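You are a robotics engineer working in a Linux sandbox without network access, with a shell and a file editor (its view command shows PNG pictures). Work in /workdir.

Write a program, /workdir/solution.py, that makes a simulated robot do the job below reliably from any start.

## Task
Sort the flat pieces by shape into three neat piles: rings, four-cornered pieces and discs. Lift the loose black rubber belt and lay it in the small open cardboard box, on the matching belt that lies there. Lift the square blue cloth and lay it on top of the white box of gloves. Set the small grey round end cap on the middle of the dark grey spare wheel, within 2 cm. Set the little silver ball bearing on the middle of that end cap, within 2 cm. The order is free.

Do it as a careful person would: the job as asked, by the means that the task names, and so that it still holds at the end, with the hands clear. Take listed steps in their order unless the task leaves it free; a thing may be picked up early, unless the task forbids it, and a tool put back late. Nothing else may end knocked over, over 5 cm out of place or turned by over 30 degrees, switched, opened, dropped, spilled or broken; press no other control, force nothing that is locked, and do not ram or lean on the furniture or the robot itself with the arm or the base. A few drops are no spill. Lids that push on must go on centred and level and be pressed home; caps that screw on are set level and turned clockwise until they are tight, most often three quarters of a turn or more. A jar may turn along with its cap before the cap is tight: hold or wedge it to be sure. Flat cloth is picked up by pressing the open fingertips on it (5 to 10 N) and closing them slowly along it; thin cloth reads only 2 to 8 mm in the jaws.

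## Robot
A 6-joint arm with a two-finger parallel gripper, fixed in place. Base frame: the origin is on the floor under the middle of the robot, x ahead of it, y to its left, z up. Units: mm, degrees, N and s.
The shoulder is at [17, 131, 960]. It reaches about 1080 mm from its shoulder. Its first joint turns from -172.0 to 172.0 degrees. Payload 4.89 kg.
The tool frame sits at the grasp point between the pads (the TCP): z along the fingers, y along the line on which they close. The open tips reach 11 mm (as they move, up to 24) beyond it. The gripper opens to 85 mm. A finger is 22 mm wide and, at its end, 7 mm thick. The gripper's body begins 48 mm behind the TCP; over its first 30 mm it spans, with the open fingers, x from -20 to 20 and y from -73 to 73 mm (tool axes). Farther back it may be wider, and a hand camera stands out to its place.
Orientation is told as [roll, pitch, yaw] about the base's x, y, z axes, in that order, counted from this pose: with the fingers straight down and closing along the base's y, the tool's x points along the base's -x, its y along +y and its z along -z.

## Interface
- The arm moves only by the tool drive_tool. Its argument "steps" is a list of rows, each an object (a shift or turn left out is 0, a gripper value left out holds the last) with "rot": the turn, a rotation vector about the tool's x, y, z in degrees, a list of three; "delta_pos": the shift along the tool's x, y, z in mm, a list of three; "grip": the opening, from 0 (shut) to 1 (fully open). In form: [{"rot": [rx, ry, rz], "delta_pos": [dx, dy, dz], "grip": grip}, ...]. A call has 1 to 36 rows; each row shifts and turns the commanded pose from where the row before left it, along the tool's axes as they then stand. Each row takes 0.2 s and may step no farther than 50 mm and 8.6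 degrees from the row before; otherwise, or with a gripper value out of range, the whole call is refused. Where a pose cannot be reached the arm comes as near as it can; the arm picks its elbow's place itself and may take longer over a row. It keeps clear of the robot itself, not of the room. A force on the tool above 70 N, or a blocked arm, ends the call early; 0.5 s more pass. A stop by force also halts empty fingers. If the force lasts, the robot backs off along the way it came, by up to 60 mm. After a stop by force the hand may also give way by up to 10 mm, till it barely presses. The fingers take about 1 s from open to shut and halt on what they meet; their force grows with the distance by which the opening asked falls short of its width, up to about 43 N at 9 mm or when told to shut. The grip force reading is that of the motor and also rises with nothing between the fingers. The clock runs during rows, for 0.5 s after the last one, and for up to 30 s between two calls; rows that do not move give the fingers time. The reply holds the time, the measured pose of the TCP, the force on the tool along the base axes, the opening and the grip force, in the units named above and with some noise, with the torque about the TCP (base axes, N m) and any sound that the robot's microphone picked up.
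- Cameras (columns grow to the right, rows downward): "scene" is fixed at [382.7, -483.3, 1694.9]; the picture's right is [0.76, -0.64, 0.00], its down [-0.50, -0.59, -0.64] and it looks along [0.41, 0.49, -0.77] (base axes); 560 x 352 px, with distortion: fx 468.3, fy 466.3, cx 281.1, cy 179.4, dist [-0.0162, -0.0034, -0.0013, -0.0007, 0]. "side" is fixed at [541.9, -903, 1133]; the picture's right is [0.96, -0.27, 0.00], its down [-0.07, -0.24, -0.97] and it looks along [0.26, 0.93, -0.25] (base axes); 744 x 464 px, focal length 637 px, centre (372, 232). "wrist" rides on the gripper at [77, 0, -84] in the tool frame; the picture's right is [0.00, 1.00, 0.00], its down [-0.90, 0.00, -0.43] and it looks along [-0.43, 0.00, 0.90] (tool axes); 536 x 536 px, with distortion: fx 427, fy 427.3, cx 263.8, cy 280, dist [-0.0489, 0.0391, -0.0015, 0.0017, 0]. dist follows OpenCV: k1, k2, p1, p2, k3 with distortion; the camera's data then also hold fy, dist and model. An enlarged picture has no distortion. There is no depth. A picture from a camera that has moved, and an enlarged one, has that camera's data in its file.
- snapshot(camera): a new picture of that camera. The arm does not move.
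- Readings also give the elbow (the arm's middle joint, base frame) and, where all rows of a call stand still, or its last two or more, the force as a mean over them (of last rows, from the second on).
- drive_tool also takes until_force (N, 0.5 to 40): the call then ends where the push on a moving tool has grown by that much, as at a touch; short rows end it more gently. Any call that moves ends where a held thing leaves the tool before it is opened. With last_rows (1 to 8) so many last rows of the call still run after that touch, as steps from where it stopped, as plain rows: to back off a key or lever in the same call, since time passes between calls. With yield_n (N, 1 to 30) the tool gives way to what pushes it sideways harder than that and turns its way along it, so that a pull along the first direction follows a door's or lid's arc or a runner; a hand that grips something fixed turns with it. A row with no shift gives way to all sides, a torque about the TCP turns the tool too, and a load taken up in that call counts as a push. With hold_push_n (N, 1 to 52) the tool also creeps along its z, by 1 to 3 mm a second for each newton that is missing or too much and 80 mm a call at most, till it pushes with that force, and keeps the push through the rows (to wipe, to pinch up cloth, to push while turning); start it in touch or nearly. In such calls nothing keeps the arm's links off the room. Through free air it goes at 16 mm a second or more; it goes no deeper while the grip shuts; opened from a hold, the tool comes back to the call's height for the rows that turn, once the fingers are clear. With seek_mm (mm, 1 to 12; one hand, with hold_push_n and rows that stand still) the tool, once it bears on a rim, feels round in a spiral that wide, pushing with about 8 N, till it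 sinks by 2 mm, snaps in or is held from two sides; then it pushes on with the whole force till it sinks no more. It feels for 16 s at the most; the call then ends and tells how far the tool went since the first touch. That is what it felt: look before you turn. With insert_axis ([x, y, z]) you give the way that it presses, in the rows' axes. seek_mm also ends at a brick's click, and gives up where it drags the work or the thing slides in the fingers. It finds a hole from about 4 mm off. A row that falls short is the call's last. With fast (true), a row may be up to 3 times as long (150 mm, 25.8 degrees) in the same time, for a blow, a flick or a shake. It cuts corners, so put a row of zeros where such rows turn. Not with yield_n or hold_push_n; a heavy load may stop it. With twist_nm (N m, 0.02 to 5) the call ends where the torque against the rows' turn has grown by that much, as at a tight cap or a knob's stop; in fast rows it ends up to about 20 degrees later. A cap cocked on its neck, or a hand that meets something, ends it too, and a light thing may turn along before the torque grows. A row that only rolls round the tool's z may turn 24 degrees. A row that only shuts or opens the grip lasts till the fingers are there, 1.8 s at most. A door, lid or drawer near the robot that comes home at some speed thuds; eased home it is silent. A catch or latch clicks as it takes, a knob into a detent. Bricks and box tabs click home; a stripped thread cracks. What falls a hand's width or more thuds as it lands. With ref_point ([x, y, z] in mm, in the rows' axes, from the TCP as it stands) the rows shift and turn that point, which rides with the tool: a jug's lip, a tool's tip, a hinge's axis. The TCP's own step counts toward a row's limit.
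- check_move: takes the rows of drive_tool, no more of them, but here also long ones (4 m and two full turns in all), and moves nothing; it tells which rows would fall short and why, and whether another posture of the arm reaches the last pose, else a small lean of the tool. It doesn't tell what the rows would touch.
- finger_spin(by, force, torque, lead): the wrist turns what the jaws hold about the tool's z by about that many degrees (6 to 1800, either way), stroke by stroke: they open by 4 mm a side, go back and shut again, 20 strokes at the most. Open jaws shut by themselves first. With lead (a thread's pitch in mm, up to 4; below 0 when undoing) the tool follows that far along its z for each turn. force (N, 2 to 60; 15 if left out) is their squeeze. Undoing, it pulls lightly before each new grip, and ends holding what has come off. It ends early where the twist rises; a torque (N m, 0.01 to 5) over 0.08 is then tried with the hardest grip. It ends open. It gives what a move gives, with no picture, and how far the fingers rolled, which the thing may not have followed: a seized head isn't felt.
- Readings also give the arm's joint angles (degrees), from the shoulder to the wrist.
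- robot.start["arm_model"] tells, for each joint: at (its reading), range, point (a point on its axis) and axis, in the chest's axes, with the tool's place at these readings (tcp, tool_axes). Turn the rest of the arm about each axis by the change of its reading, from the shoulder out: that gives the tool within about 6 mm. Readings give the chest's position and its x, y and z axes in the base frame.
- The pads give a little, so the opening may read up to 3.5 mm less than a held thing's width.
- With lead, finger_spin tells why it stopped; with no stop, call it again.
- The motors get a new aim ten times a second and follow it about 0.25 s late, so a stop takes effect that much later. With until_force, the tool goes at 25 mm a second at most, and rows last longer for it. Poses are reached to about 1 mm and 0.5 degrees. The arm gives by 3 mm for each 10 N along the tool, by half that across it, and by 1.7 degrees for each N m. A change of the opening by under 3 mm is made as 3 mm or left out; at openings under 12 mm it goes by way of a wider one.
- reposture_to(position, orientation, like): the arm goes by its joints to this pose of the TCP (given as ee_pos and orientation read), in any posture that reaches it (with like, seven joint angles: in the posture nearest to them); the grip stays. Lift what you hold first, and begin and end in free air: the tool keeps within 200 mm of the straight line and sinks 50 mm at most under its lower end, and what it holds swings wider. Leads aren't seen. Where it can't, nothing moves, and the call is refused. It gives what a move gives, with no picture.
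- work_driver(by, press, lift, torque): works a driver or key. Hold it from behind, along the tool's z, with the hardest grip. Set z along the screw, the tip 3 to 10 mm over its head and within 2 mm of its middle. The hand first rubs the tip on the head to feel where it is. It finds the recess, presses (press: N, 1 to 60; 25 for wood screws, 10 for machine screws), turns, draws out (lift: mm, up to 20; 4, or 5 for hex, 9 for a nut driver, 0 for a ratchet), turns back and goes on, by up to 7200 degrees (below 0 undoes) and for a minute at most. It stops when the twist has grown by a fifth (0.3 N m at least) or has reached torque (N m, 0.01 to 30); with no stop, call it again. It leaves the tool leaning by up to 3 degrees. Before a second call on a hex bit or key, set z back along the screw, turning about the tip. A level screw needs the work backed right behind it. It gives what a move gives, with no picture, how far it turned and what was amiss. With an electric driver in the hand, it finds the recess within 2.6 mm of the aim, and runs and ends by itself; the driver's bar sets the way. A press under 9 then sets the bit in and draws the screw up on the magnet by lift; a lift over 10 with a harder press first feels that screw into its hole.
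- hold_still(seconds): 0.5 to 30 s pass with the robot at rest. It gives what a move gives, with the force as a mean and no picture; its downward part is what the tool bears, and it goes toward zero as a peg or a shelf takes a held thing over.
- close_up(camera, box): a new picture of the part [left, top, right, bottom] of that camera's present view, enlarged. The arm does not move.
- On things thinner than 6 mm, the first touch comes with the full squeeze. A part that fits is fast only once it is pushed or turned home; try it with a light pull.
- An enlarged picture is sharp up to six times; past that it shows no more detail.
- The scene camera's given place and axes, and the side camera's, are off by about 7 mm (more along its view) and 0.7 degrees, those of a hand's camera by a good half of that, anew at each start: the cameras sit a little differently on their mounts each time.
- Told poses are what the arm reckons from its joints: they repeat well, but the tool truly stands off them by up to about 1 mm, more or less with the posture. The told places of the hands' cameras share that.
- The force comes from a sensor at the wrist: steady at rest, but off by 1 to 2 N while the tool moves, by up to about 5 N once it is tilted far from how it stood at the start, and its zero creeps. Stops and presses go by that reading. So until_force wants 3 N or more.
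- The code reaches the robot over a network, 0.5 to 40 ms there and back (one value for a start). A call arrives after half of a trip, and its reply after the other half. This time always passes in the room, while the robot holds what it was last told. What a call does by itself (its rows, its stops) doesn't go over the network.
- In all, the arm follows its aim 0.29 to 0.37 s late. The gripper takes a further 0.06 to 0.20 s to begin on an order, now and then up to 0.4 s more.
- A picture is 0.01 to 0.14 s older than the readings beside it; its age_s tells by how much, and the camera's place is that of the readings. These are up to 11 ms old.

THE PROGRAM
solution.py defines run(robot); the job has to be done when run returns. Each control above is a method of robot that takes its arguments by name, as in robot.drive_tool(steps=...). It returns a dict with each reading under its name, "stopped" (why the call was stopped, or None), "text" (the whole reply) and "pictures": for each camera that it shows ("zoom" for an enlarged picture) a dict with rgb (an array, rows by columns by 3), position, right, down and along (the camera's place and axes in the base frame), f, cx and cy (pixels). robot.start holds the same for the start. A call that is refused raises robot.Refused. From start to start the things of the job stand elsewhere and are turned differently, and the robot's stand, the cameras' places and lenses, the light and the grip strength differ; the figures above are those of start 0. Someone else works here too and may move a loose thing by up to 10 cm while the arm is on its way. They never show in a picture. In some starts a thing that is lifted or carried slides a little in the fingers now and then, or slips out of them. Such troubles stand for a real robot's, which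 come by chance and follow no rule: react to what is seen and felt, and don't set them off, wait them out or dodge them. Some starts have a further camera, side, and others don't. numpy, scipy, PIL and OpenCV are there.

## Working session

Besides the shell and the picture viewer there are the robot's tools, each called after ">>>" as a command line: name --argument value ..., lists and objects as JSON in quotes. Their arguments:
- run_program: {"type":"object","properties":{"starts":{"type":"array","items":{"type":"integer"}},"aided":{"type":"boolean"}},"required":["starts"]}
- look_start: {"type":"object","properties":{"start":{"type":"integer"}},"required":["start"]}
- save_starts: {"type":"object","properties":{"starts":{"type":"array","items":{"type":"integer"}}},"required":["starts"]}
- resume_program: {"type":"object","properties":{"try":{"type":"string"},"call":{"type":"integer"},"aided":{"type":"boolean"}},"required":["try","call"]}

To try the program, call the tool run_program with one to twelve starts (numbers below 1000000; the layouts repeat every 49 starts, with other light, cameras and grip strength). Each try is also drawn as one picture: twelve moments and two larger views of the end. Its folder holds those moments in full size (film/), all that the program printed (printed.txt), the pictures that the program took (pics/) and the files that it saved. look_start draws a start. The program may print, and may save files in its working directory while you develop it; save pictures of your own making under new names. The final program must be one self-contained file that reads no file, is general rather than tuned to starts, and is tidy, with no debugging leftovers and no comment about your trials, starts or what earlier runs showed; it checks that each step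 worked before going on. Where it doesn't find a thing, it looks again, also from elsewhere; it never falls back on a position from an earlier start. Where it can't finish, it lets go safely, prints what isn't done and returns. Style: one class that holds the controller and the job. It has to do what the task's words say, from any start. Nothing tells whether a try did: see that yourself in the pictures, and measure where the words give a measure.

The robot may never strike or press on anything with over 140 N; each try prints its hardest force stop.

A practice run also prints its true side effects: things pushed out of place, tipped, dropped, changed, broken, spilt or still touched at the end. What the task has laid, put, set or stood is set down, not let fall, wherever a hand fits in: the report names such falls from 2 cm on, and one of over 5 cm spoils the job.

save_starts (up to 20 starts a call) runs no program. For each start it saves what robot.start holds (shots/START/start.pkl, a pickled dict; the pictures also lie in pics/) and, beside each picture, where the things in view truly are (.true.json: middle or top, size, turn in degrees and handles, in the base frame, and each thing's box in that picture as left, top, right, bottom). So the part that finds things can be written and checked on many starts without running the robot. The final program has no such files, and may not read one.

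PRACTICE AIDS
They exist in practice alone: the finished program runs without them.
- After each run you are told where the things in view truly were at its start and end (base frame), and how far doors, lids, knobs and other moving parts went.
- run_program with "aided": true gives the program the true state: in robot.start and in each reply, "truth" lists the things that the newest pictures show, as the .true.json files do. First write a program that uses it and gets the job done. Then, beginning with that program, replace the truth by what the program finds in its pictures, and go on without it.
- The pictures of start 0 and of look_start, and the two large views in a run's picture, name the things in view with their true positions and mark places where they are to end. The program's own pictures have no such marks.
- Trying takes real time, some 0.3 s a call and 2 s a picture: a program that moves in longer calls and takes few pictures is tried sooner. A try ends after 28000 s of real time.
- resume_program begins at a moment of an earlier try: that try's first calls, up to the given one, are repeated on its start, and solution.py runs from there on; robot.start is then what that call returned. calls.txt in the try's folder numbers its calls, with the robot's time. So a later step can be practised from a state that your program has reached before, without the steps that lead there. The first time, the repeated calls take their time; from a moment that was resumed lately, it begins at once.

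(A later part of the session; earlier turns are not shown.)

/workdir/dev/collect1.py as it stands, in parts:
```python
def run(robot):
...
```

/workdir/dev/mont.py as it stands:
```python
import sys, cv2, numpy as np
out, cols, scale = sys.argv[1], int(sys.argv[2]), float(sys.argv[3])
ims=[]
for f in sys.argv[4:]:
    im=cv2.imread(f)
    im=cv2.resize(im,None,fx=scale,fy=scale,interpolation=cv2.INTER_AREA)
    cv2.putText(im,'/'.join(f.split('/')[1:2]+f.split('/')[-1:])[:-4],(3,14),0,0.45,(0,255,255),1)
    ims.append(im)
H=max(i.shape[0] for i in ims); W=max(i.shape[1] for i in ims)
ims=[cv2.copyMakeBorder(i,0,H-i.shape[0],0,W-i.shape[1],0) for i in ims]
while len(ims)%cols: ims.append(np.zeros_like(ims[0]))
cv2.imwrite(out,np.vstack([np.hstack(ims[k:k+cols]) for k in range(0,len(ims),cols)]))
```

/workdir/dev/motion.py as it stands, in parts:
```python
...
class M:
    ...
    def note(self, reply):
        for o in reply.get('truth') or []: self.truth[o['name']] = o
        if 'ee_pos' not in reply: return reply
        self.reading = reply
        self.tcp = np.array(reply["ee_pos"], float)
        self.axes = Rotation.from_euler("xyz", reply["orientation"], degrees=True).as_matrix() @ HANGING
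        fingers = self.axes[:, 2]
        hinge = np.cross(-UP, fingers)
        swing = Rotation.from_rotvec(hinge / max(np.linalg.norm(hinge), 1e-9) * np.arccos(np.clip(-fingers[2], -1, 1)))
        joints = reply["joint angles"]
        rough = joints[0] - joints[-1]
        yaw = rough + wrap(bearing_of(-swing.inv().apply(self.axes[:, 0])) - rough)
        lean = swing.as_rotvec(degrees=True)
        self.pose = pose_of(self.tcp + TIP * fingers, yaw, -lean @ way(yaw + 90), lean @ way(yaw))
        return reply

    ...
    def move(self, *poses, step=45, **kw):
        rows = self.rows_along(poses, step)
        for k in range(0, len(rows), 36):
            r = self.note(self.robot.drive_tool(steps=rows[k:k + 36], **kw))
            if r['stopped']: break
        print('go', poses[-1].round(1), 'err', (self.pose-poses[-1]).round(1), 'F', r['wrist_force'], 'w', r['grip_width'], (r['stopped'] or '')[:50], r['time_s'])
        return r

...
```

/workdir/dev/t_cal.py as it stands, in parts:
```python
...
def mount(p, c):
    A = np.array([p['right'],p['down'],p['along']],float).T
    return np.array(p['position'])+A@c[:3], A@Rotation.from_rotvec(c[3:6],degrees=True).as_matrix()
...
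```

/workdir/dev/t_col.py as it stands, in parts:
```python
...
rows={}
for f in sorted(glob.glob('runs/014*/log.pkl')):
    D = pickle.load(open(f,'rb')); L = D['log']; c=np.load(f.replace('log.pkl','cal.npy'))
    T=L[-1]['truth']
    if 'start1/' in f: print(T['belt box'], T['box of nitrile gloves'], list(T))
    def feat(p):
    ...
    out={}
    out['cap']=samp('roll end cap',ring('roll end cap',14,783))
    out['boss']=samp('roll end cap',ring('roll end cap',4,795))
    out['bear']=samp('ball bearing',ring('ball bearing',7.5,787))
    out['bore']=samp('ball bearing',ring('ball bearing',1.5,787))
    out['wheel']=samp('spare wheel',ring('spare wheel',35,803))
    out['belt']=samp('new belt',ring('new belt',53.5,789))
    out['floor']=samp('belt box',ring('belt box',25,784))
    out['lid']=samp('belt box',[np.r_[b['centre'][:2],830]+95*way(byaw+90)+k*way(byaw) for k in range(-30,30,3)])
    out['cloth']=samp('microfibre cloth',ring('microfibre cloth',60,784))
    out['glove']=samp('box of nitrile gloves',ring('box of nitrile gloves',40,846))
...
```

View /workdir/v/m3.png

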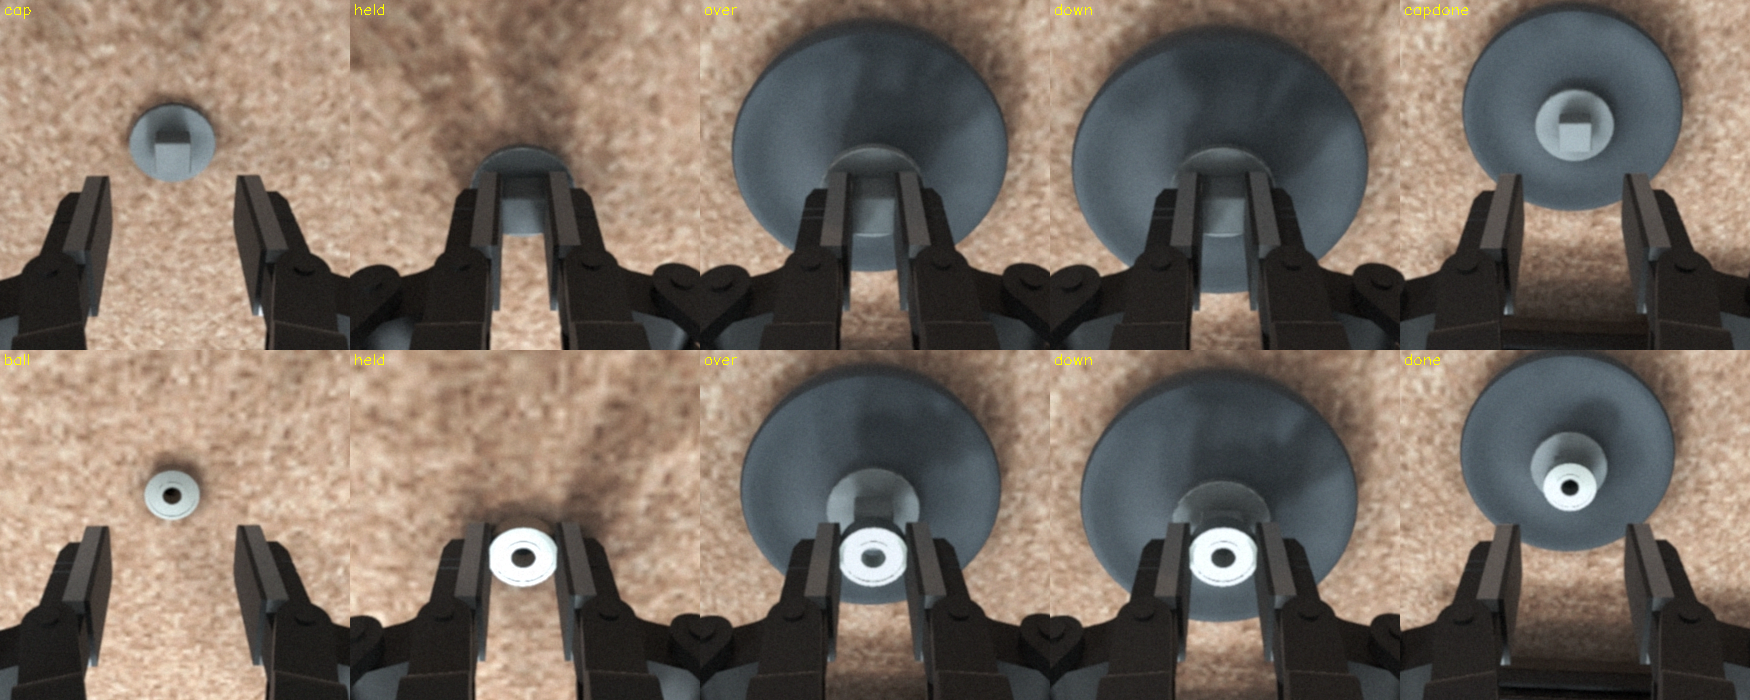

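```bash
cd /workdir; mkdir -p src; cat > src/a_head.py <<'EOF'
"""Bench job for one arm: cap on the wheel, bearing on the cap, belt into its box, cloth on the glove box.

Lengths are in mm and angles in degrees, in the robot's base frame. A hand pose is
[x, y, z, yaw, lean ahead, lean left], where x, y, z is the point between the shut fingertips.
"""
from itertools import product
from types import SimpleNamespace

import cv2
import numpy as np
from scipy.optimize import least_squares
from scipy.spatial.transform import Rotation

UP = np.array([0.0, 0.0, 1.0])
HANGING = np.diag([-1.0, 1.0, -1.0])
TIP = 24.5
FULL_OPENING = 85.0

WHEEL = SimpleNamespace(radius=50.5, height=23.0)
CAP = SimpleNamespace(radius=17.5, height=15.0, flange=3.0, boss=14.0)
BEARING = SimpleNamespace(radius=11.0, height=7.0, bore=4.0)
BELT = SimpleNamespace(radius=53.5, height=12.0)
BELT_BOX = SimpleNamespace(side=125.0, height=32.0, floor=4.0, lid_reach=108.0, lid_rise=64.0)
GLOVE_BOX = SimpleNamespace(length=215.0, width=122.0, height=66.0)
CLOTH = SimpleNamespace(side=225.0, height=4.0)


# ---------------------------------------------------------------- geometry

def way(angle):
    """Level unit vector at this angle."""
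    return np.array([np.cos(np.radians(angle)), np.sin(np.radians(angle)), 0.0])


def angle_of(vector):
    return float(np.degrees(np.arctan2(vector[1], vector[0])))


def wrap(angle, period=360.0):
    return (angle + period / 2) % period - period / 2


def apart(a, b):
    """Level distance between two points."""
    return float(np.hypot(a[0] - b[0], a[1] - b[1]))


def at_height(point, height):
    return np.array([point[0], point[1], height], float)


def ramp(value, low, high):
    return np.clip((value - low) / (high - low), 0.0, 1.0)


def pose_of(tip, yaw, ahead=0.0, left=0.0):
    return np.array([*tip, yaw, ahead, left], float)


def frame_of(pose):
    """The TCP and the tool's axes at a hand pose."""
    turn = Rotation.from_euler("z", pose[3], degrees=True)
    lean = Rotation.from_rotvec([pose[5], -pose[4], 0.0], degrees=True)
    axes = (turn * lean).as_matrix() @ HANGING
    return pose[:3] - TIP * axes[:, 2], axes


def tip_shortfall(opening):
    """By how much the fingertips draw back as the jaws open."""
    return 13.5 * (opening / FULL_OPENING) ** 2.7


def finger_blocks(opening):
    """The corners, in the tool's frame, of blocks that enclose the two fingers."""
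    half, end = opening / 2, TIP - tip_shortfall(opening)
    pad = [(-12, 12), (half - 1, half + 9), (end + 1, end - 40)]
    link = [(-15, 15), (half + 4, half + 20), (end - 14, end - 70)]
    knuckle = [(-20, 20), (half - 2, 80), (end - 42, end - 75)]
    return [np.array(list(product(*block))) * [1, side, 1] for block in (pad, link, knuckle) for side in (1, -1)]


EOF
cat > src/b_see.py <<'EOF'
# ---------------------------------------------------------------- pictures

def camera_of(picture, mount=np.zeros(6)):
    """Place, axes and lens of a picture's camera, corrected by a shift and a turn on its mount."""
    axes = np.array([picture["right"], picture["down"], picture["along"]], float).T
    lens = np.array([[picture["f"], 0, picture["cx"]], [0, picture.get("fy", picture["f"]), picture["cy"]], [0, 0, 1.0]])
    return SimpleNamespace(eye=np.array(picture["position"]) + axes @ mount[:3],
                           axes=axes @ Rotation.from_rotvec(mount[3:6], degrees=True).as_matrix(),
                           lens=lens, bend=np.array(picture.get("dist", np.zeros(5)), float))


def project(camera, points):
    """Pixels of points; what lies far outside the field of view lands far outside the picture."""
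    local = (points - camera.eye) @ camera.axes
    depth = np.maximum(local[..., 2], 1.0)
    x, y = local[..., 0] / depth, local[..., 1] / depth
    k1, k2, p1, p2, k3 = camera.bend
    square = np.minimum(x * x + y * y, 1.5)
    scale = 1 + square * (k1 + square * (k2 + square * k3))
    near_x, near_y = np.clip(x, -1.2, 1.2), np.clip(y, -1.2, 1.2)
    bent_x = x * scale + 2 * p1 * near_x * near_y + p2 * (square + 2 * near_x ** 2)
    bent_y = y * scale + 2 * p2 * near_x * near_y + p1 * (square + 2 * near_y ** 2)
    return np.stack([bent_x, bent_y], -1) * np.diag(camera.lens)[:2] + camera.lens[:2, 2]


def rays_of(camera, pixels):
    """Lines of sight through pixels, in the camera's own axes."""
    flat = cv2.undistortPoints(np.asarray(pixels, float).reshape(-1, 1, 2), camera.lens, camera.bend)[:, 0]
    return np.column_stack([flat, np.ones(len(flat))])


def cast(camera, rays, height):
    """Where lines of sight meet a level plane."""
    lines = rays @ camera.axes.T
    return camera.eye + lines * ((height - camera.eye[2]) / lines[:, 2])[:, None]


def matched_rays(first, second):
    """Pairs of lines of sight to the same specks in two pictures."""
    sift = cv2.SIFT_create(3000, contrastThreshold=0.015)
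    (spots_a, looks_a), (spots_b, looks_b) = (
        sift.detectAndCompute(cv2.cvtColor(picture["rgb"], cv2.COLOR_RGB2GRAY), None) for picture in (first, second))
    if min(len(spots_a), len(spots_b)) < 10:
        return None
    good = [a for a, b in cv2.BFMatcher().knnMatch(looks_a, looks_b, k=2) if a.distance < 0.8 * b.distance]
    if len(good) < 10:
        return None
    return (first, rays_of(camera_of(first), [spots_a[m.queryIdx].pt for m in good]),
            second, rays_of(camera_of(second), [spots_b[m.trainIdx].pt for m in good]))


def fit_mount_and_bench(matches):
    """The camera's mounting error and the bench's height under which the specks of the bench top line up."""
    def gaps(guess):
        return np.vstack([cast(camera_of(a, guess), rays_a, guess[6]) - cast(camera_of(b, guess), rays_b, guess[6])
                          for a, rays_a, b, rays_b in matches])[:, :2]

    def fitting(guess, limit):
        return np.linalg.norm(gaps(guess), axis=1) < limit

    guess = max((np.append(np.zeros(6), height) for height in np.arange(300.0, 1000.0, 4.0)),
                key=lambda trial: fitting(trial, 5).sum())
    for limit in (18, 5, 1.5):
        keep = fitting(guess, limit)
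        guess = least_squares(lambda g: np.concatenate([gaps(g)[keep].ravel(), g[:3] / 8, g[3:6] / 0.8]),
                              guess, loss="soft_l1", f_scale=0.5).x
    return guess[:6], guess[6], int(fitting(guess, 1.5).sum())


def light_and_warmth(rgb):
    """Log brightness and log red-to-blue ratio of each pixel."""
    logs = np.log(cv2.GaussianBlur(rgb.astype(np.float32), (0, 0), 0.8) + 6)
    return logs.mean(axis=2), logs[..., 0] - logs[..., 2]


def cork_warmth(pictures):
    """The warmth of the bench top, which is what most of the grainy parts of the pictures show."""
    samples = []
    for picture in pictures:
        light, warmth = light_and_warmth(picture["rgb"])
        grain = cv2.blur(np.abs(light - cv2.GaussianBlur(light, (0, 0), 3)), (15, 15))
        samples.append(warmth[grain > np.median(grain)])
    return float(np.median(np.concatenate(samples)))


def view_of(picture, mount, warmth_of_cork, hidden=()):
    """A picture as three layers: brightness over the cork's, coolness over the cork's, and what isn't hidden."""
    view = camera_of(picture, mount)
    light, warmth = light_and_warmth(picture["rgb"])
    cool = warmth_of_cork - warmth
    seen = np.zeros_like(light)
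    seen[3:-3, 3:-3] = 1
    for corners in hidden:
        pixels = np.clip(project(view, corners), -4000, 4000).astype(np.int32)
        cv2.fillConvexPoly(seen, cv2.convexHull(pixels), 0)
    cork = (np.abs(cool) < 0.06) & (seen > 0)
    view.layers = np.dstack([light - np.median(light[cork] if cork.sum() > 500 else light), cool, seen])
    return view


def plan_of(view, centre, reach, pitch=1.0):
    """The view laid flat on the level plane through centre: rows run along x and columns along y."""
    count = int(np.ceil(reach / pitch))
    steps = np.arange(-count, count + 1) * pitch
    points = centre + np.dstack(np.meshgrid(steps, steps, [0.0], indexing="ij"))
    layers = cv2.remap(view.layers, project(view, points).astype(np.float32), None, cv2.INTER_LINEAR)
    light, cool, seen = cv2.split(layers)
    seen = (seen > 0.99).astype(np.float32)
    edges = 0
    for layer in (light / 0.06, cool / 0.03):
        along_x, along_y = np.gradient(layer)
        edges = edges + (along_x + 1j * along_y) ** 2
    edges = cv2.erode(seen, None) * edges / (np.abs(edges) + 1)
    blue = ramp(cool, 0.8, 1.1)
    return SimpleNamespace(points=points, pitch=pitch, light=light, cool=cool, seen=seen, edges=edges,
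                           blue=blue * seen, pale=ramp(cool, 0.06, 0.16) * (1 - blue) * seen)


def spread(layer, kernel):
    return cv2.filter2D(np.float32(layer), -1, np.float32(kernel), borderType=cv2.BORDER_CONSTANT)


def ring_mean(plan, layer, inner, outer):
    """For each place, the mean of a layer over what is seen of the ring about it."""
    count = int(outer / plan.pitch) + 1
    radius = np.hypot(*np.mgrid[-count:count + 1, -count:count + 1]) * plan.pitch
    ring = (radius >= inner) & (radius <= outer)
    return spread(layer * plan.seen, ring) / np.maximum(spread(plan.seen, ring), 0.4 * ring.sum())


def circle(radius):
    return radius * np.exp(1j * np.linspace(0, 2 * np.pi, int(12 * radius), endpoint=False))


def polygon(corners):
    return np.concatenate([np.linspace(a, b, int(2 * abs(b - a)) + 1, endpoint=False)
                           for a, b in zip(corners, np.roll(corners, -1))])


def rectangle(length, width, yaw):
    corners = np.array([1, -1, -1, 1]) * length / 2 + 1j * np.array([1, 1, -1, -1]) * width / 2
    return polygon(corners * np.exp(1j * np.radians(yaw)))


def outline_match(plan, outline):
    """For each place, the share of an outline about it (points as x + iy) along which edges run."""
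    tangent = np.roll(outline, -1) - np.roll(outline, 1)
    count = int(np.abs(outline).max() / plan.pitch) + 1
    cells = np.round(outline / plan.pitch) + count * (1 + 1j)
    kernel = np.zeros((2 * count + 1,) * 2, complex)
    np.add.at(kernel, (cells.real.astype(int), cells.imag.astype(int)), -(tangent / np.abs(tangent)) ** 2 / len(outline))
    return spread(plan.edges.real, kernel.real) + spread(plan.edges.imag, kernel.imag)


def peak(plan, score, near, within, yaw=0.0):
    """The best place of a score map within so far of near, as a thing that stands at near's height."""
    score = score * (np.linalg.norm(plan.points[..., :2] - near[:2], axis=2) <= within)
    row, column = np.unravel_index(np.argmax(score), score.shape)
    window = np.s_[max(row - 3, 0):row + 4, max(column - 3, 0):column + 4]
    weight = np.maximum(score[window] - 0.85 * score[row, column], 0) + 1e-9
    place = np.average(plan.points[window].reshape(-1, 3), axis=0, weights=weight.ravel())
    return SimpleNamespace(place=at_height(place, near[2]), yaw=yaw, score=float(score[row, column]))


# ---------------------------------------------------------------- the things in a view
# Each finder looks within so far of near for a thing whose foot is at near's height,
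# and gives its best guess with a score from 0 to 1.

def find_wheel(view, near, within):
    plan = plan_of(view, near + UP * WHEEL.height, within + 60, 1.5)
    grey = plan.pale * ramp(plan.cool, 0.2, 0.3) * ramp(-plan.light, -0.2, 0.1) * ramp(plan.light, -1.6, -1.2)
    score = ramp(outline_match(plan, circle(WHEEL.radius - 0.5)), 0, 0.8) * ring_mean(plan, grey, 25, 46)
    return peak(plan, score, near, within)


def find_cap(view, near, within):
    plan = plan_of(view, near + UP * CAP.flange / 2, within + 25)
    grey = plan.pale * ramp(plan.cool, 0.15, 0.28) * ramp(plan.light, -1.3, -0.9)
    cap = peak(plan, outline_match(plan, circle(CAP.radius)) * ring_mean(plan, grey, 0, 15), near, within)
    top = plan_of(view, cap.place + UP * CAP.height, 14, 0.5)
    cap.yaw = max(range(0, 90, 2), key=lambda yaw: peak(
        top, outline_match(top, rectangle(CAP.boss, CAP.boss, yaw)), cap.place, 2).score)
    return cap


def find_bearing(view, near, within):
    plan = plan_of(view, near + UP * BEARING.height, within + 16, 1.0 if within > 60 else 0.5)
    bore = ramp(ring_mean(plan, plan.light, 6, 9.5) - ring_mean(plan, plan.light, 0, 3), 0.15, 0.5)
    edges = 0.6 * outline_match(plan, circle(BEARING.radius - 0.3)) + 0.4 * outline_match(plan, circle(BEARING.bore))
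    steel = ring_mean(plan, plan.pale * ramp(plan.light, -1.6, -1.2), 6, 9.5)
    return peak(plan, edges * bore * steel, near, within)


def dark_lines(plan):
    """Thin things that are much darker than what lies on both sides of them."""
    size = 2 * int(12 / plan.pitch) + 1
    lit = np.where(plan.seen > 0, plan.light, -3).astype(np.float32)
    depth = cv2.morphologyEx(lit, cv2.MORPH_BLACKHAT, cv2.getStructuringElement(cv2.MORPH_ELLIPSE, (size, size)))
    return ramp(depth, 0.3, 0.8) * ramp(-plan.light, 0.4, 0.8) * plan.seen


def find_belt(view, near, within):
    plan = plan_of(view, near + UP * BELT.height / 2, within + 70, 1.5)
    lines = dark_lines(plan)
    ring = ring_mean(plan, lines, BELT.radius - 2, BELT.radius + 2) - ring_mean(plan, lines, 0, 42)
    return peak(plan, ring * ramp(ring_mean(plan, plan.pale, 0, 42), 0.9, 0.6), near, within)


def belt_box_corners(box):
    """The four corners of the rim and the four of the lid, which stands open towards the box's yaw."""
    out, side = way(box.yaw) * BELT_BOX.side / 2, way(box.yaw + 90) * BELT_BOX.side / 2
    rim = box.place + UP * BELT_BOX.height + np.array([out + side, side - out, -out - side, out - side])
    lid = way(box.yaw) * BELT_BOX.lid_reach + UP * BELT_BOX.lid_rise
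    return rim, np.array([rim[0], rim[3], rim[3] + lid, rim[0] + lid])


def find_belt_box(view, near, within):
    plan = plan_of(view, near + UP * (BELT_BOX.floor + BELT.height / 2), within + 70, 1.5)
    dark = ramp(-plan.light, 0.5, 1.0)
    card = plan.pale * ramp(plan.light, -0.5, -0.1)
    ring = peak(plan, ring_mean(plan, dark, BELT.radius - 2, BELT.radius + 2) * ring_mean(plan, card, 0, 42),
                near, within)
    top = plan_of(view, ring.place + UP * BELT_BOX.height, 100, 1.5)
    box = max((peak(top, outline_match(top, rectangle(BELT_BOX.side - 1, BELT_BOX.side - 1, yaw)), ring.place, 12, yaw)
               for yaw in range(0, 90, 2)), key=lambda guess: guess.score)

    def lid_seen(yaw):
        hinge_a, hinge_b, _, edge = belt_box_corners(SimpleNamespace(place=box.place, yaw=yaw))[1]
        shares = np.linspace(0.1, 0.9, 12)
        points = hinge_a + shares[:, None, None] * (hinge_b - hinge_a) + shares[:, None] * (edge - hinge_a)
        light, cool, seen = cv2.split(cv2.remap(view.layers, np.float32(project(view, points)), None, cv2.INTER_LINEAR))
        return np.mean(seen * (2 * ramp(cool, 0.06, 0.16) * ramp(cool, 0.5, 0.4) * ramp(light, -0.4, -0.1) - 1))

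    box.yaw = max(box.yaw + np.arange(0, 360, 90), key=lid_seen)
    box.score = float(np.sqrt(max(box.score * ring.score, 0)))
    box.ring = ring.place
    return box


def find_glove_box(view, near, within):
    plan = plan_of(view, near + UP * GLOVE_BOX.height, within + 130, 2.5)
    white = ring_mean(plan, plan.pale * ramp(plan.light, -0.1, 0.15), 0, 55)
    printed = ring_mean(plan, ramp(plan.cool, 0.3, 0.5), 0, 60)
    inside = ramp(white, 0.2, 0.7) * ramp(printed, 0, 0.05)
    return max((peak(plan, inside * outline_match(plan, rectangle(GLOVE_BOX.length, GLOVE_BOX.width, yaw)), near, within, yaw)
                for yaw in range(0, 180, 2)), key=lambda guess: guess.score)


def find_cloth(view, near, within):
    plan = plan_of(view, near + UP * CLOTH.height, within + 180, 2.0)
    blue = cv2.morphologyEx(np.uint8(plan.blue > 0.5), cv2.MORPH_OPEN, np.ones((7, 7)))
    count, labels, stats, _ = cv2.connectedComponentsWithStats(blue)
    if count < 2:
        return SimpleNamespace(place=near, yaw=0.0, score=0.0)
    points = plan.points[labels == 1 + np.argmax(stats[1:, cv2.CC_STAT_AREA])]
    share = len(points) * plan.pitch ** 2 / CLOTH.side ** 2
    return SimpleNamespace(place=at_height(points.mean(axis=0), near[2]), yaw=cv2.minAreaRect(np.float32(points[:, :2]))[2],
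                           score=float(min(share, 1.0) ** 0.4), share=share, points=points)


EOF
cat > dev/t_see.py <<'EOF'
import pickle, glob, time, sys
exec(open('src/a_head.py').read()); exec(open('src/b_see.py').read())
np.set_printoptions(precision=1, suppress=True, linewidth=200)
F={'spare wheel':find_wheel,'roll end cap':find_cap,'ball bearing':find_bearing,'new belt':find_belt,'belt box':find_belt_box,'box of nitrile gloves':find_glove_box,'microfibre cloth':find_cloth}
only=sys.argv[1:] 
def mkview(e,c,w):
    r=e['reading']; A=Rotation.from_euler('xyz',r['orientation'],degrees=True).as_matrix()@HANGING
    return view_of(e['pic'],c,w,[np.array(r['ee_pos'])+b@A.T for b in finger_blocks(r['grip_width'])])
if __name__=='__main__':
  res={}
  for f in sorted(glob.glob('runs/014*/log.pkl')):
    L=pickle.load(open(f,'rb'))['log']; c=np.load(f.replace('log.pkl','cal.npy')); T=L[-1]['truth']
    w=cork_warmth([e['pic'] for e in L if e['tag']=='calib'])
    V=[mkview(e,c,w) for e in L]
    for n,fn in F.items():
        if only and not any(o in n for o in only): continue
        tru=np.array(T[n]['centre']); t=time.time()
        sv=[fn(v,at_height(cast(v,np.array([[0,0,1.]]),c[6])[0],c[6]),450) for v,e in zip(V,L) if e['tag']=='survey']
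        good=[g.score for g in sv if apart(g.place,tru)<20]; bad=[g.score for g in sv if apart(g.place,tru)>=20]
        v=[v for v,e in zip(V,L) if e['tag']==n][0]
        g=fn(v,at_height(tru+[5,-7,0],c[6]),120)
        res.setdefault(n,[]).append(f"{f.split('/')[1][4:]:8} survey good {max(good,default=0):.2f} bad {max(bad,default=0):.2f} | close {g.score:.2f} err {(g.place-tru)[:2]} yaw {g.yaw:.0f} true {T[n].get('yaw')} t {time.time()-t:.1f}")
  for n,r in res.items(): print(n); print('\n'.join(r))
EOF
python dev/t_see.py
```

```text
spare wheel
start1   survey good 1.00 bad 0.19 | close 1.00 err [-0.5  0.6] yaw 0 true 128.0 t 1.0
start12  survey good 1.00 bad 0.29 | close 1.00 err [-0.4 -1. ] yaw 0 true 30.0 t 0.8
start18  survey good 1.00 bad 0.18 | close 1.00 err [-1.5 -0.7] yaw 0 true -56.0 t 0.8
start2   survey good 1.00 bad 0.28 | close 1.00 err [-1.7 -0.8] yaw 0 true -116.0 t 0.7
start20  survey good 1.00 bad 0.07 | close 1.00 err [-2.2 -0.6] yaw 0 true 65.0 t 0.8
start21  survey good 1.00 bad 0.18 | close 1.00 err [-1.8 -1. ] yaw 0 true 94.0 t 0.9
start22  survey good 1.00 bad 0.34 | close 1.00 err [-1.6 -0.2] yaw 0 true -45.0 t 0.8
start4   survey good 1.00 bad 0.16 | close 1.00 err [-3.1  0.3] yaw 0 true -116.0 t 0.8
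roll end cap
start1   survey good 0.89 bad 0.28 | close 0.94 err [0.4 0.5] yaw 6 true 3.0 t 1.9
start12  survey good 0.81 bad 0.33 | close 0.95 err [1.  0.1] yaw 72 true -108.0 t 2.1
start18  survey good 0.87 bad 0.40 | close 0.96 err [0.5 0.1] yaw 34 true 125.0 t 2.0
start2   survey good 0.90 bad 0.37 | close 0.96 err [ 0.3 -0.2] yaw 6 true -86.0 t 1.8
start20  survey good 0.91 bad 0.28 | close 0.93 err [0.1 0.2] yaw 30 true -153.0 t 1.9
start21  survey good 0.90 bad 0.37 | close 0.96 err [ 0.2 -0.7] yaw 34 true -55.0 t 2.0
start22  survey good 0.92 bad 0.34 | close 0.96 err [0.1 0.3] yaw 76 true -16.0 t 1.9
start4   survey good 0.88 bad 0.36 | close 0.96 err [-0.8  0.9] yaw 66 true -24.0 t 2.1
ball bearing
start1   survey good 0.92 bad 0.16 | close 0.94 err [0.3 0.5] yaw 0 true 84.0 t 1.9
start12  survey good 0.84 bad 0.31 | close 0.92 err [ 0.5 -0.5] yaw 0 true 14.0 t 1.8
start18  survey good 0.88 bad 0.28 | close 0.95 err [0.1 0.1] yaw 0 true -125.0 t 1.7
start2   survey good 0.90 bad 0.26 | close 0.91 err [-0.5 -0.5] yaw 0 true -28.0 t 1.7
start20  survey good 0.91 bad 0.44 | close 0.95 err [-0.5  0.1] yaw 0 true -91.0 t 1.7
start21  survey good 0.89 bad 0.33 | close 0.94 err [-0.4 -0.4] yaw 0 true -61.0 t 1.6
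start22  survey good 0.92 bad 0.36 | close 0.95 err [-0.5  0.2] yaw 0 true 164.0 t 1.7
start4   survey good 0.89 bad 0.31 | close 0.93 err [-1.5  0.5] yaw 0 true 102.0 t 1.8
new belt
start1   survey good 0.94 bad 0.23 | close 0.95 err [-1.5  1.1] yaw 0 true None t 1.1
start12  survey good 0.96 bad 0.30 | close 0.96 err [-0.6 -1. ] yaw 0 true None t 1.0
start18  survey good 0.94 bad 0.26 | close 0.95 err [-0.9 -0.2] yaw 0 true None t 1.0
start2   survey good 0.98 bad 0.52 | close 0.95 err [-1.5 -0.1] yaw 0 true None t 1.0
start20  survey good 0.98 bad 0.30 | close 0.98 err [-2.7  0.2] yaw 0 true None t 1.1
start21  survey good 0.96 bad 0.42 | close 0.94 err [-1.3 -1.4] yaw 0 true None t 0.8
start22  survey good 0.96 bad 0.55 | close 0.95 err [-1.5  0.6] yaw 0 true None t 1.1
start4   survey good 0.97 bad 0.27 | close 0.98 err [-3.5  0.8] yaw 0 true None t 1.1
belt box
start1   survey good 0.71 bad 0.26 | close 0.80 err [-0.5  1.2] yaw 292 true -158.0 t 1.9
start12  survey good 0.49 bad 0.22 | close 0.84 err [0.8 0.7] yaw 102 true 12.0 t 1.9
start18  survey good 0.67 bad 0.18 | close 0.78 err [ 0.6 -0.7] yaw 300 true -150.0 t 1.8
start2   survey good 0.83 bad 0.30 | close 0.83 err [-1.2  0.5] yaw 120 true 31.0 t 1.9
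start20  survey good 0.76 bad 0.31 | close 0.88 err [-0.6 -0.9] yaw 298 true -152.0 t 2.0
start21  survey good 0.68 bad 0.25 | close 0.84 err [ 1.5 -2.6] yaw 342 true -108.0 t 1.8
start22  survey good 0.76 bad 0.17 | close 0.81 err [-1.2  1.9] yaw 104 true 13.0 t 2.2
start4   survey good 0.68 bad 0.14 | close 0.82 err [-2.4  0.1] yaw 302 true -149.0 t 2.5
box of nitrile gloves
start1   survey good 0.83 bad 0.15 | close 0.92 err [0.  0.5] yaw 176 true -4.0 t 10.7
start12  survey good 0.79 bad 0.05 | close 0.88 err [-2.2 -0.7] yaw 8 true 8.0 t 10.3
start18  survey good 0.86 bad 0.00 | close 0.84 err [-0.  -0.2] yaw 114 true -67.0 t 9.2
start2   survey good 0.66 bad 0.11 | close 0.81 err [-1.9 -0. ] yaw 76 true 77.0 t 10.5
start20  survey good 0.85 bad 0.14 | close 0.82 err [-1.5 -0.1] yaw 56 true 56.0 t 11.2
start21  survey good 0.67 bad 0.05 | close 0.83 err [-0.5 -0.3] yaw 78 true -103.0 t 11.7
start22  survey good 0.87 bad 0.38 | close 0.87 err [-1.3  0.1] yaw 90 true -91.0 t 12.6
start4   survey good 0.84 bad 0.00 | close 0.85 err [-3.1  1. ] yaw 10 true -171.0 t 12.3
microfibre cloth
start1   survey good 1.00 bad 0.46 | close 1.00 err [ 0.9 -0.6] yaw 1 true None t 0.3
start12  survey good 0.99 bad 0.70 | close 0.99 err [-0.  -0.9] yaw -0 true None t 0.2
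start18  survey good 0.99 bad 0.48 | close 0.99 err [-0.4  0.6] yaw 90 true None t 0.2
start2   survey good 0.99 bad 0.00 | close 0.99 err [-0.5 -0.3] yaw 1 true None t 0.2
start20  survey good 0.99 bad 0.67 | close 0.99 err [-0.5 -0.3] yaw 1 true None t 0.3
start21  survey good 0.99 bad 0.48 | close 0.99 err [-0.  -0.8] yaw -0 true None t 0.3
start22  survey good 0.99 bad 0.52 | close 0.99 err [-1.7 -0.8] yaw 90 true None t 0.2
start4   survey good 0.99 bad 0.67 | close 0.99 err [-0.6  0.3] yaw 1 true None t 0.2
```

```bash
cd /workdir; cat dev/explore8.py | head -60; python - <<'EOF'
import pickle
S=pickle.load(open('shots/3/start.pkl','rb'))
m=S['arm_model']; print({k:(v if k!='joints' else None) for k,v in m.items()} if isinstance(m,dict) else m)
for j in m.get('joints',[]): print(j)
print(S['chest position'],S['chest axes'],S['joint angles'], S['ee_pos'])
EOF
```

```text
def run(robot):
    b = M(robot)
    T = lambda n, z: np.array([*b.truth[n]['centre'][:2], z], float)
    cap, wheel, ball = T('roll end cap', 780), T('spare wheel', 803), T('ball bearing', 780)
    yaw = wrap(b.truth['roll end cap']['yaw'], 90)
    b.grip = 40/85
    b.move(pose_of(cap + UP*150, yaw), pose_of(cap + UP*40, yaw))
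    b.snap('cap')
    for k in range(3): b.move(pose_of(cap + UP*40, yaw))
    for k in range(2):
        b.note(robot.drive_tool(steps=[{}])); print(b.pose.round(1))
    b.move(pose_of(cap + UP*8, yaw))
    b.move(pose_of(cap - UP*6, yaw), step=2, until_force=3)
    b.move(pose_of(cap + UP*4.5, yaw))
    b.setgrip(0)
    b.snap('held')
    y2 = b.heading(wheel)
    b.move(pose_of(cap + UP*40, yaw), pose_of(wheel + UP*17, y2), step=25)
    b.snap('over')
    b.move(pose_of(wheel - UP*4, y2), step=1.5, until_force=3)
    b.snap('down')
    print(b.truth['roll end cap'])
    b.setgrip(32)
    b.move(pose_of(wheel + UP*60, y2), step=25)
    b.snap('capdone')
    print(b.truth['roll end cap'])
    cap = T('roll end cap', b.truth['roll end cap']['foot_top_z'][1])
    yaw = 0
    b.grip = 40/85
    b.move(pose_of(wheel + UP*120, y2), pose_of(ball + UP*140, yaw), pose_of(ball + UP*40, yaw))
    b.snap('ball')
    b.move(pose_of(ball + UP*6, yaw))
    b.move(pose_of(ball - UP*6, yaw), step=2, until_force=3)
    b.move(pose_of(ball + UP*0.7, yaw))
    b.setgrip(0)
    b.snap('held')
    b.move(pose_of(ball + UP*55, yaw), pose_of(cap + UP*12, y2), step=25)
    b.snap('over')
    b.move(pose_of(cap - UP*4, y2), step=1.5, until_force=3)
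    b.snap('down')
    b.setgrip(34)
    b.move(pose_of(cap + UP*50, y2), step=25)
    b.snap('done')
    print(b.truth['ball bearing'], b.truth['roll end cap'])
    pickle.dump(b.log, open('log.pkl', 'wb'))
{'at': [6.97, 2.39, 0.0, 107.54, 109.92, 89.97, 7.0], 'range': [[-170.0, 170.0], [-95.0, 112.0], [0.0, 0.0], [2.0, 164.0], [-66.0, 273.0], [-170.0, 170.0], [-175.0, 175.0]], 'point': [[60.0, 0.0, 0.0], [43.2, 137.0, 0.0], [43.2, 137.0, 0.0], [76.7, 9.1, 424.6], [442.5, 53.8, 291.1], [427.1, 179.9, 291.1], [526.4, 192.1, 191.1]], 'axis': [[0.0, 0.0, 1.0], [-0.1214, 0.9926, 0.0], [0.0, 0.0, 0.0], [-0.1214, 0.9926, 0.0], [0.1214, -0.9926, 0.0], [-0.9926, -0.1214, 0.0], [-0.0001, 0.0005, -1.0]], 'slides': [False, False, False, False, False, False, False], 'tcp': [526.4, 192.1, 49.0], 'tool_axes': [[-1.0, 0.0005, 0.0001], [0.0005, 1.0, 0.0005], [-0.0001, 0.0005, -1.0]]}
[-0.0, 0.0, 960.1] [[1.0, -0.0002, 0.0], [0.0002, 1.0, 0.0], [0.0, 0.0, 1.0]] [7.0, 2.4, 0.0, 107.5, 109.9, 90.0, 7.0] [526.6, 191.9, 1009.1]
```

```bash
cd /workdir; sed -n '/^def run/,$p' runs/012_start9/solution.py; tail -22 runs/012_start9/printed.txt | cut -c1-260; python dev/mont.py v/m1.png 4 0.8 runs/012_start9/pics/0{16,18,20,22,25,28}_wrist.png runs/012_start9/pics/030_zoom.png
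```

```text
def run(robot):
    b = Base(robot)
    b.grip = 0
    Z = np.array([0,0,1.])
    g = np.array([670, 310, 821.5])
    a = -79
    S = orient(a+90)
    def at(f, h): return g + dirv(a)*(53.5-f) + Z*h
    def rep(tag):
        b.snap()
        t = b.truth['new belt']
        M = np.array([-dirv(a), dirv(a-90), Z]); o = np.array([670,310,796.])
        print(tag, (M @ (np.array(t['centre'])-o)).round(), ((np.array(t['corners'])-o) @ M.T).round().tolist(), t['top_z'])
    b.go(b.p + Z*60, step=30)
    b.go(at(35, 100), S, step=30)
    b.go(at(35, 55), S, step=15)
    rep('a')
    b.go(at(20, 35), S, step=8)
    rep('b')
    b.go(at(5, 15), S, step=8)
    rep('c')
    b.go(at(0, 0), S, step=4, until_force=4)
    rep('d')
    b.setgrip(0.13)
    rep('e')
    b.go(at(0, 110), S, step=20)
    b.go(g + Z*110, orient(), step=20)
    rep('f')
    b.watch(g-Z*20, 80, cams=('scene',))
go [907.2 300.1 930.4] -> [907.  300.2 930.1] [-0.3, -0.2, -20.1] F [-0.2, 0.1, -0.1] w 1.5 42.6 None [] 12.2
go [673.5 291.8 921.5] -> [673.9 292.  922.8] [0.2, 0.1, 10.8] F [-0.2, 0.1, 0.0] w 1.5 42.9 None [] 14.6
go [673.5 291.8 876.5] -> [673.3 292.  876.1] [0.0, -0.2, 11.1] F [-0.5, 0.0, 0.5] w 1.5 42.6 None [] 16.1
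a [18. -2. 40.] [[-10.0, -56.0, 52.0], [40.0, -54.0, 35.0], [44.0, 45.0, 30.0], [-9.0, 50.0, 50.0]] 863.0
go [676.4 277.1 856.5] -> [676.2 276.6 857.1] [0.0, -0.2, 11.1] F [-0.1, 0.7, 0.3] w 1.5 43.1 None [] 17.6
b [10. -2. 30.] [[-19.0, -54.0, 34.0], [37.0, -49.0, 31.0], [42.0, 44.0, 24.0], [-24.0, 44.0, 32.0]] 844.0
go [679.3 262.4 836.5] -> [679.3 262.  835.1] [0.2, 0.3, 10.9] F [0.0, 0.2, 0.1] w 1.5 42.8 None [] 19.1
c [ 2. -1. 14.] [[-36.0, -44.0, 13.0], [41.0, -41.0, 15.0], [38.0, 39.0, 16.0], [-38.0, 39.0, 13.0]] 822.0
go [680.2 257.5 821.5] -> [680.2 258.2 823.2] [-0.5, 0.1, 11.2] F [-0.4, 0.0, 3.5] w 1.5 43.3 None [] 20.7
d [-0. -2.  8.] [[-41.0, -39.0, 2.0], [39.0, -40.0, 14.0], [40.0, 35.0, 2.0], [-45.0, 33.0, 14.0]] 811.0
grip 0.13 [680.2 258.  822.1] F [0.0, 0.3, 0.3] w 10.7 0.0 None 21.8
e [-0. -2.  8.] [[-44.0, -34.0, 2.0], [31.0, -47.0, 14.0], [47.0, 27.0, 2.0], [-32.0, 45.0, 2.0]] 810.0
go [680.2 257.5 931.5] -> [680.1 257.2 931.4] [0.2, 0.0, 11.2] F [-0.5, 0.1, 0.0] w 10.7 0.1 None [] 23.7
go [670.  310.  931.5] -> [670.  309.8 931.2] [0.0, 0.1, -0.3] F [-0.3, -0.3, 0.1] w 10.7 0.1 None [] 25.0
f [-0. -2.  8.] [[-44.0, -34.0, 2.0], [31.0, -47.0, 14.0], [47.0, 27.0, 2.0], [-32.0, 45.0, 2.0]] 810.0
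```

View /workdir/v/m1.png

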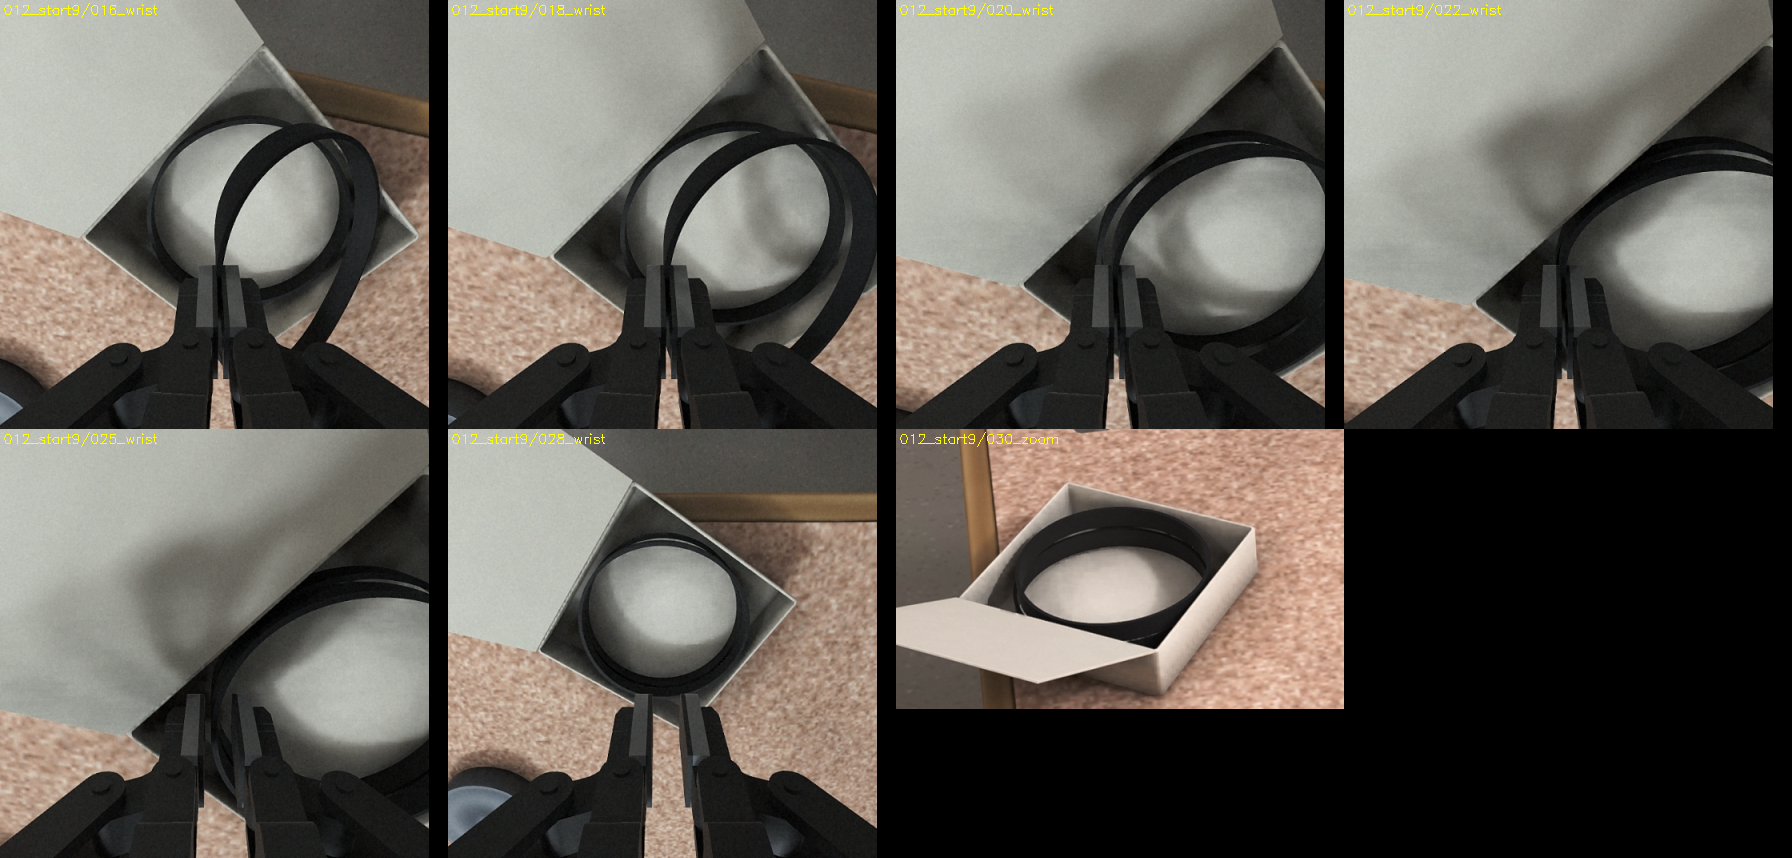

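```bash
cd /workdir; python - <<'EOF'
s=open('src/a_head.py').read()
s=s.replace('''def frame_of(pose):''','''def raised(pose, height):
    return pose + np.array([0, 0, height, 0, 0, 0])


def frame_of(pose):''')
s+='''def hand_points(opening):
    """Points, in the tool's frame, on the fingers, the gripper's body and the hand camera."""
    half, end = opening / 2, TIP - tip_shortfall(opening)
    finger = [(half, end), (half + 7, end), (half + 17, end - 16), (half + 30, end - 42), (max(half + 32, 60), -48)]
    points = [(x, side * y, z) for y, z in finger for side in (1, -1) for x in (-11, 0, 11)]
    points += product((-38, 0, 38), (-38, 0, 38), [-60])
    points += product((55, 80, 105), (-30, 0, 30), [-68])
    return np.array(points, float)


def block_gap(points, centre, yaw, length, width):
    """Level distance of points from a rectangle; below zero inside it."""
    offsets = points - centre
    return np.maximum(np.abs(offsets @ way(yaw)) - length / 2, np.abs(offsets @ way(yaw + 90)) - width / 2)


def solids_of(name, thing, points):
    """For each solid part of a thing: the points' level distance from it, and its top's height beside them."""
    radius = np.linalg.norm(points[..., :2] - thing.place[:2], axis=-1)
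    foot = thing.place[2]
    if name in ROUND_THINGS:
        yield radius - ROUND_THINGS[name].radius, foot + ROUND_THINGS[name].height
    elif name == "belt":
        yield np.abs(radius - BELT.radius) - 2, foot + BELT.height
    elif name == "glove box":
        yield block_gap(points, thing.place, thing.yaw, GLOVE_BOX.length, GLOVE_BOX.width), foot + GLOVE_BOX.height
    elif name == "belt box":
        walls = block_gap(points, thing.place, thing.yaw, BELT_BOX.side, BELT_BOX.side)
        yield np.abs(walls + 1) - 1, foot + BELT_BOX.height
        middle = thing.place + way(thing.yaw) * (BELT_BOX.side + BELT_BOX.lid_reach) / 2
        rise = ramp((points - middle) @ way(thing.yaw), -BELT_BOX.lid_reach / 2, BELT_BOX.lid_reach / 2)
        yield (block_gap(points, middle, thing.yaw, BELT_BOX.lid_reach, BELT_BOX.side),
               foot + BELT_BOX.height + BELT_BOX.lid_rise * rise)


'''
s=s.replace('''CLOTH = SimpleNamespace(side=225.0, height=4.0)
''','''CLOTH = SimpleNamespace(side=225.0, height=4.0)
ROUND_THINGS = {"wheel": WHEEL, "cap": CAP, "bearing": BEARING}
''')
open('src/a_head.py','w').write(s)
s=open('src/b_see.py').read()
s=s.replace("    box.ring = ring.place\n","")
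s=s.replace('''    inside = ramp(white, 0.2, 0.7) * ramp(printed, 0, 0.05)
''','''    inside = ramp(white, 0.2, 0.7) * ramp(printed, 0, 0.05)
    rough = peak(plan, inside, near, within)
    if rough.score < 0.3:
        return SimpleNamespace(place=near, yaw=0.0, score=0.0)
''')
s+='''FINDERS = {"belt box": find_belt_box, "glove box": find_glove_box, "wheel": find_wheel, "belt": find_belt,
           "cap": find_cap, "bearing": find_bearing, "cloth": find_cloth}
SURE = {"belt box": 0.45, "glove box": 0.45, "wheel": 0.5, "belt": 0.6, "cap": 0.55, "bearing": 0.55, "cloth": 0.4}


'''
open('src/b_see.py','w').write(s)
EOF
cat > dev/t_room.py <<'EOF'
import json, glob
exec(open('src/a_head.py').read())
N={'spare wheel':'wheel','roll end cap':'cap','ball bearing':'bearing','new belt':'belt','belt box':'belt box','box of nitrile gloves':'glove box','microfibre cloth':'cloth'}
def layout(s):
    T={}
    for f in glob.glob(f'shots/{s}/pics/*.true.json'):
        d=json.load(open(f)); d=d if isinstance(d,list) else d.get('things',d)
        for o in d: T[o['name']]=o
    th={N[n]:SimpleNamespace(place=at_height(o['centre'],780),yaw=(o.get('yaw') or 0)+(90 if n=='belt box' else 0)) for n,o in T.items() if n in N}
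    return th,T
if __name__=='__main__':
  for s in range(40):
    th,T=layout(s); out=[]
    for n in ('cap','bearing','wheel','belt'):
        if n not in th or 'belt box' not in th: out.append(n+'?'); continue
        r={'cap':17.5,'bearing':11,'wheel':50.5,'belt':55}[n]
        g=[float(d) -r for d,t in solids_of('belt box',th['belt box'],th[n].place)]
        if min(g)<25: out.append(f'{n} wall {g[0]:.0f} lid {g[1]:.0f}')
    if out: print(s,out)
EOF
python dev/t_room.py
```

```text
4 ['belt wall 120 lid 12']
8 ['belt wall 94 lid -14']
9 ['bearing wall 43 lid -24']
16 ['belt wall 93 lid -15']
18 ['belt wall 85 lid -23']
21 ['belt wall 113 lid 13']
24 ['belt wall 10 lid 10']
31 ['belt wall 32 lid -10']
32 ['belt wall 18 lid -1']
34 ['cap wall 108 lid -0']
36 ['belt wall 31 lid -28']
39 ['belt wall 85 lid -23']
```

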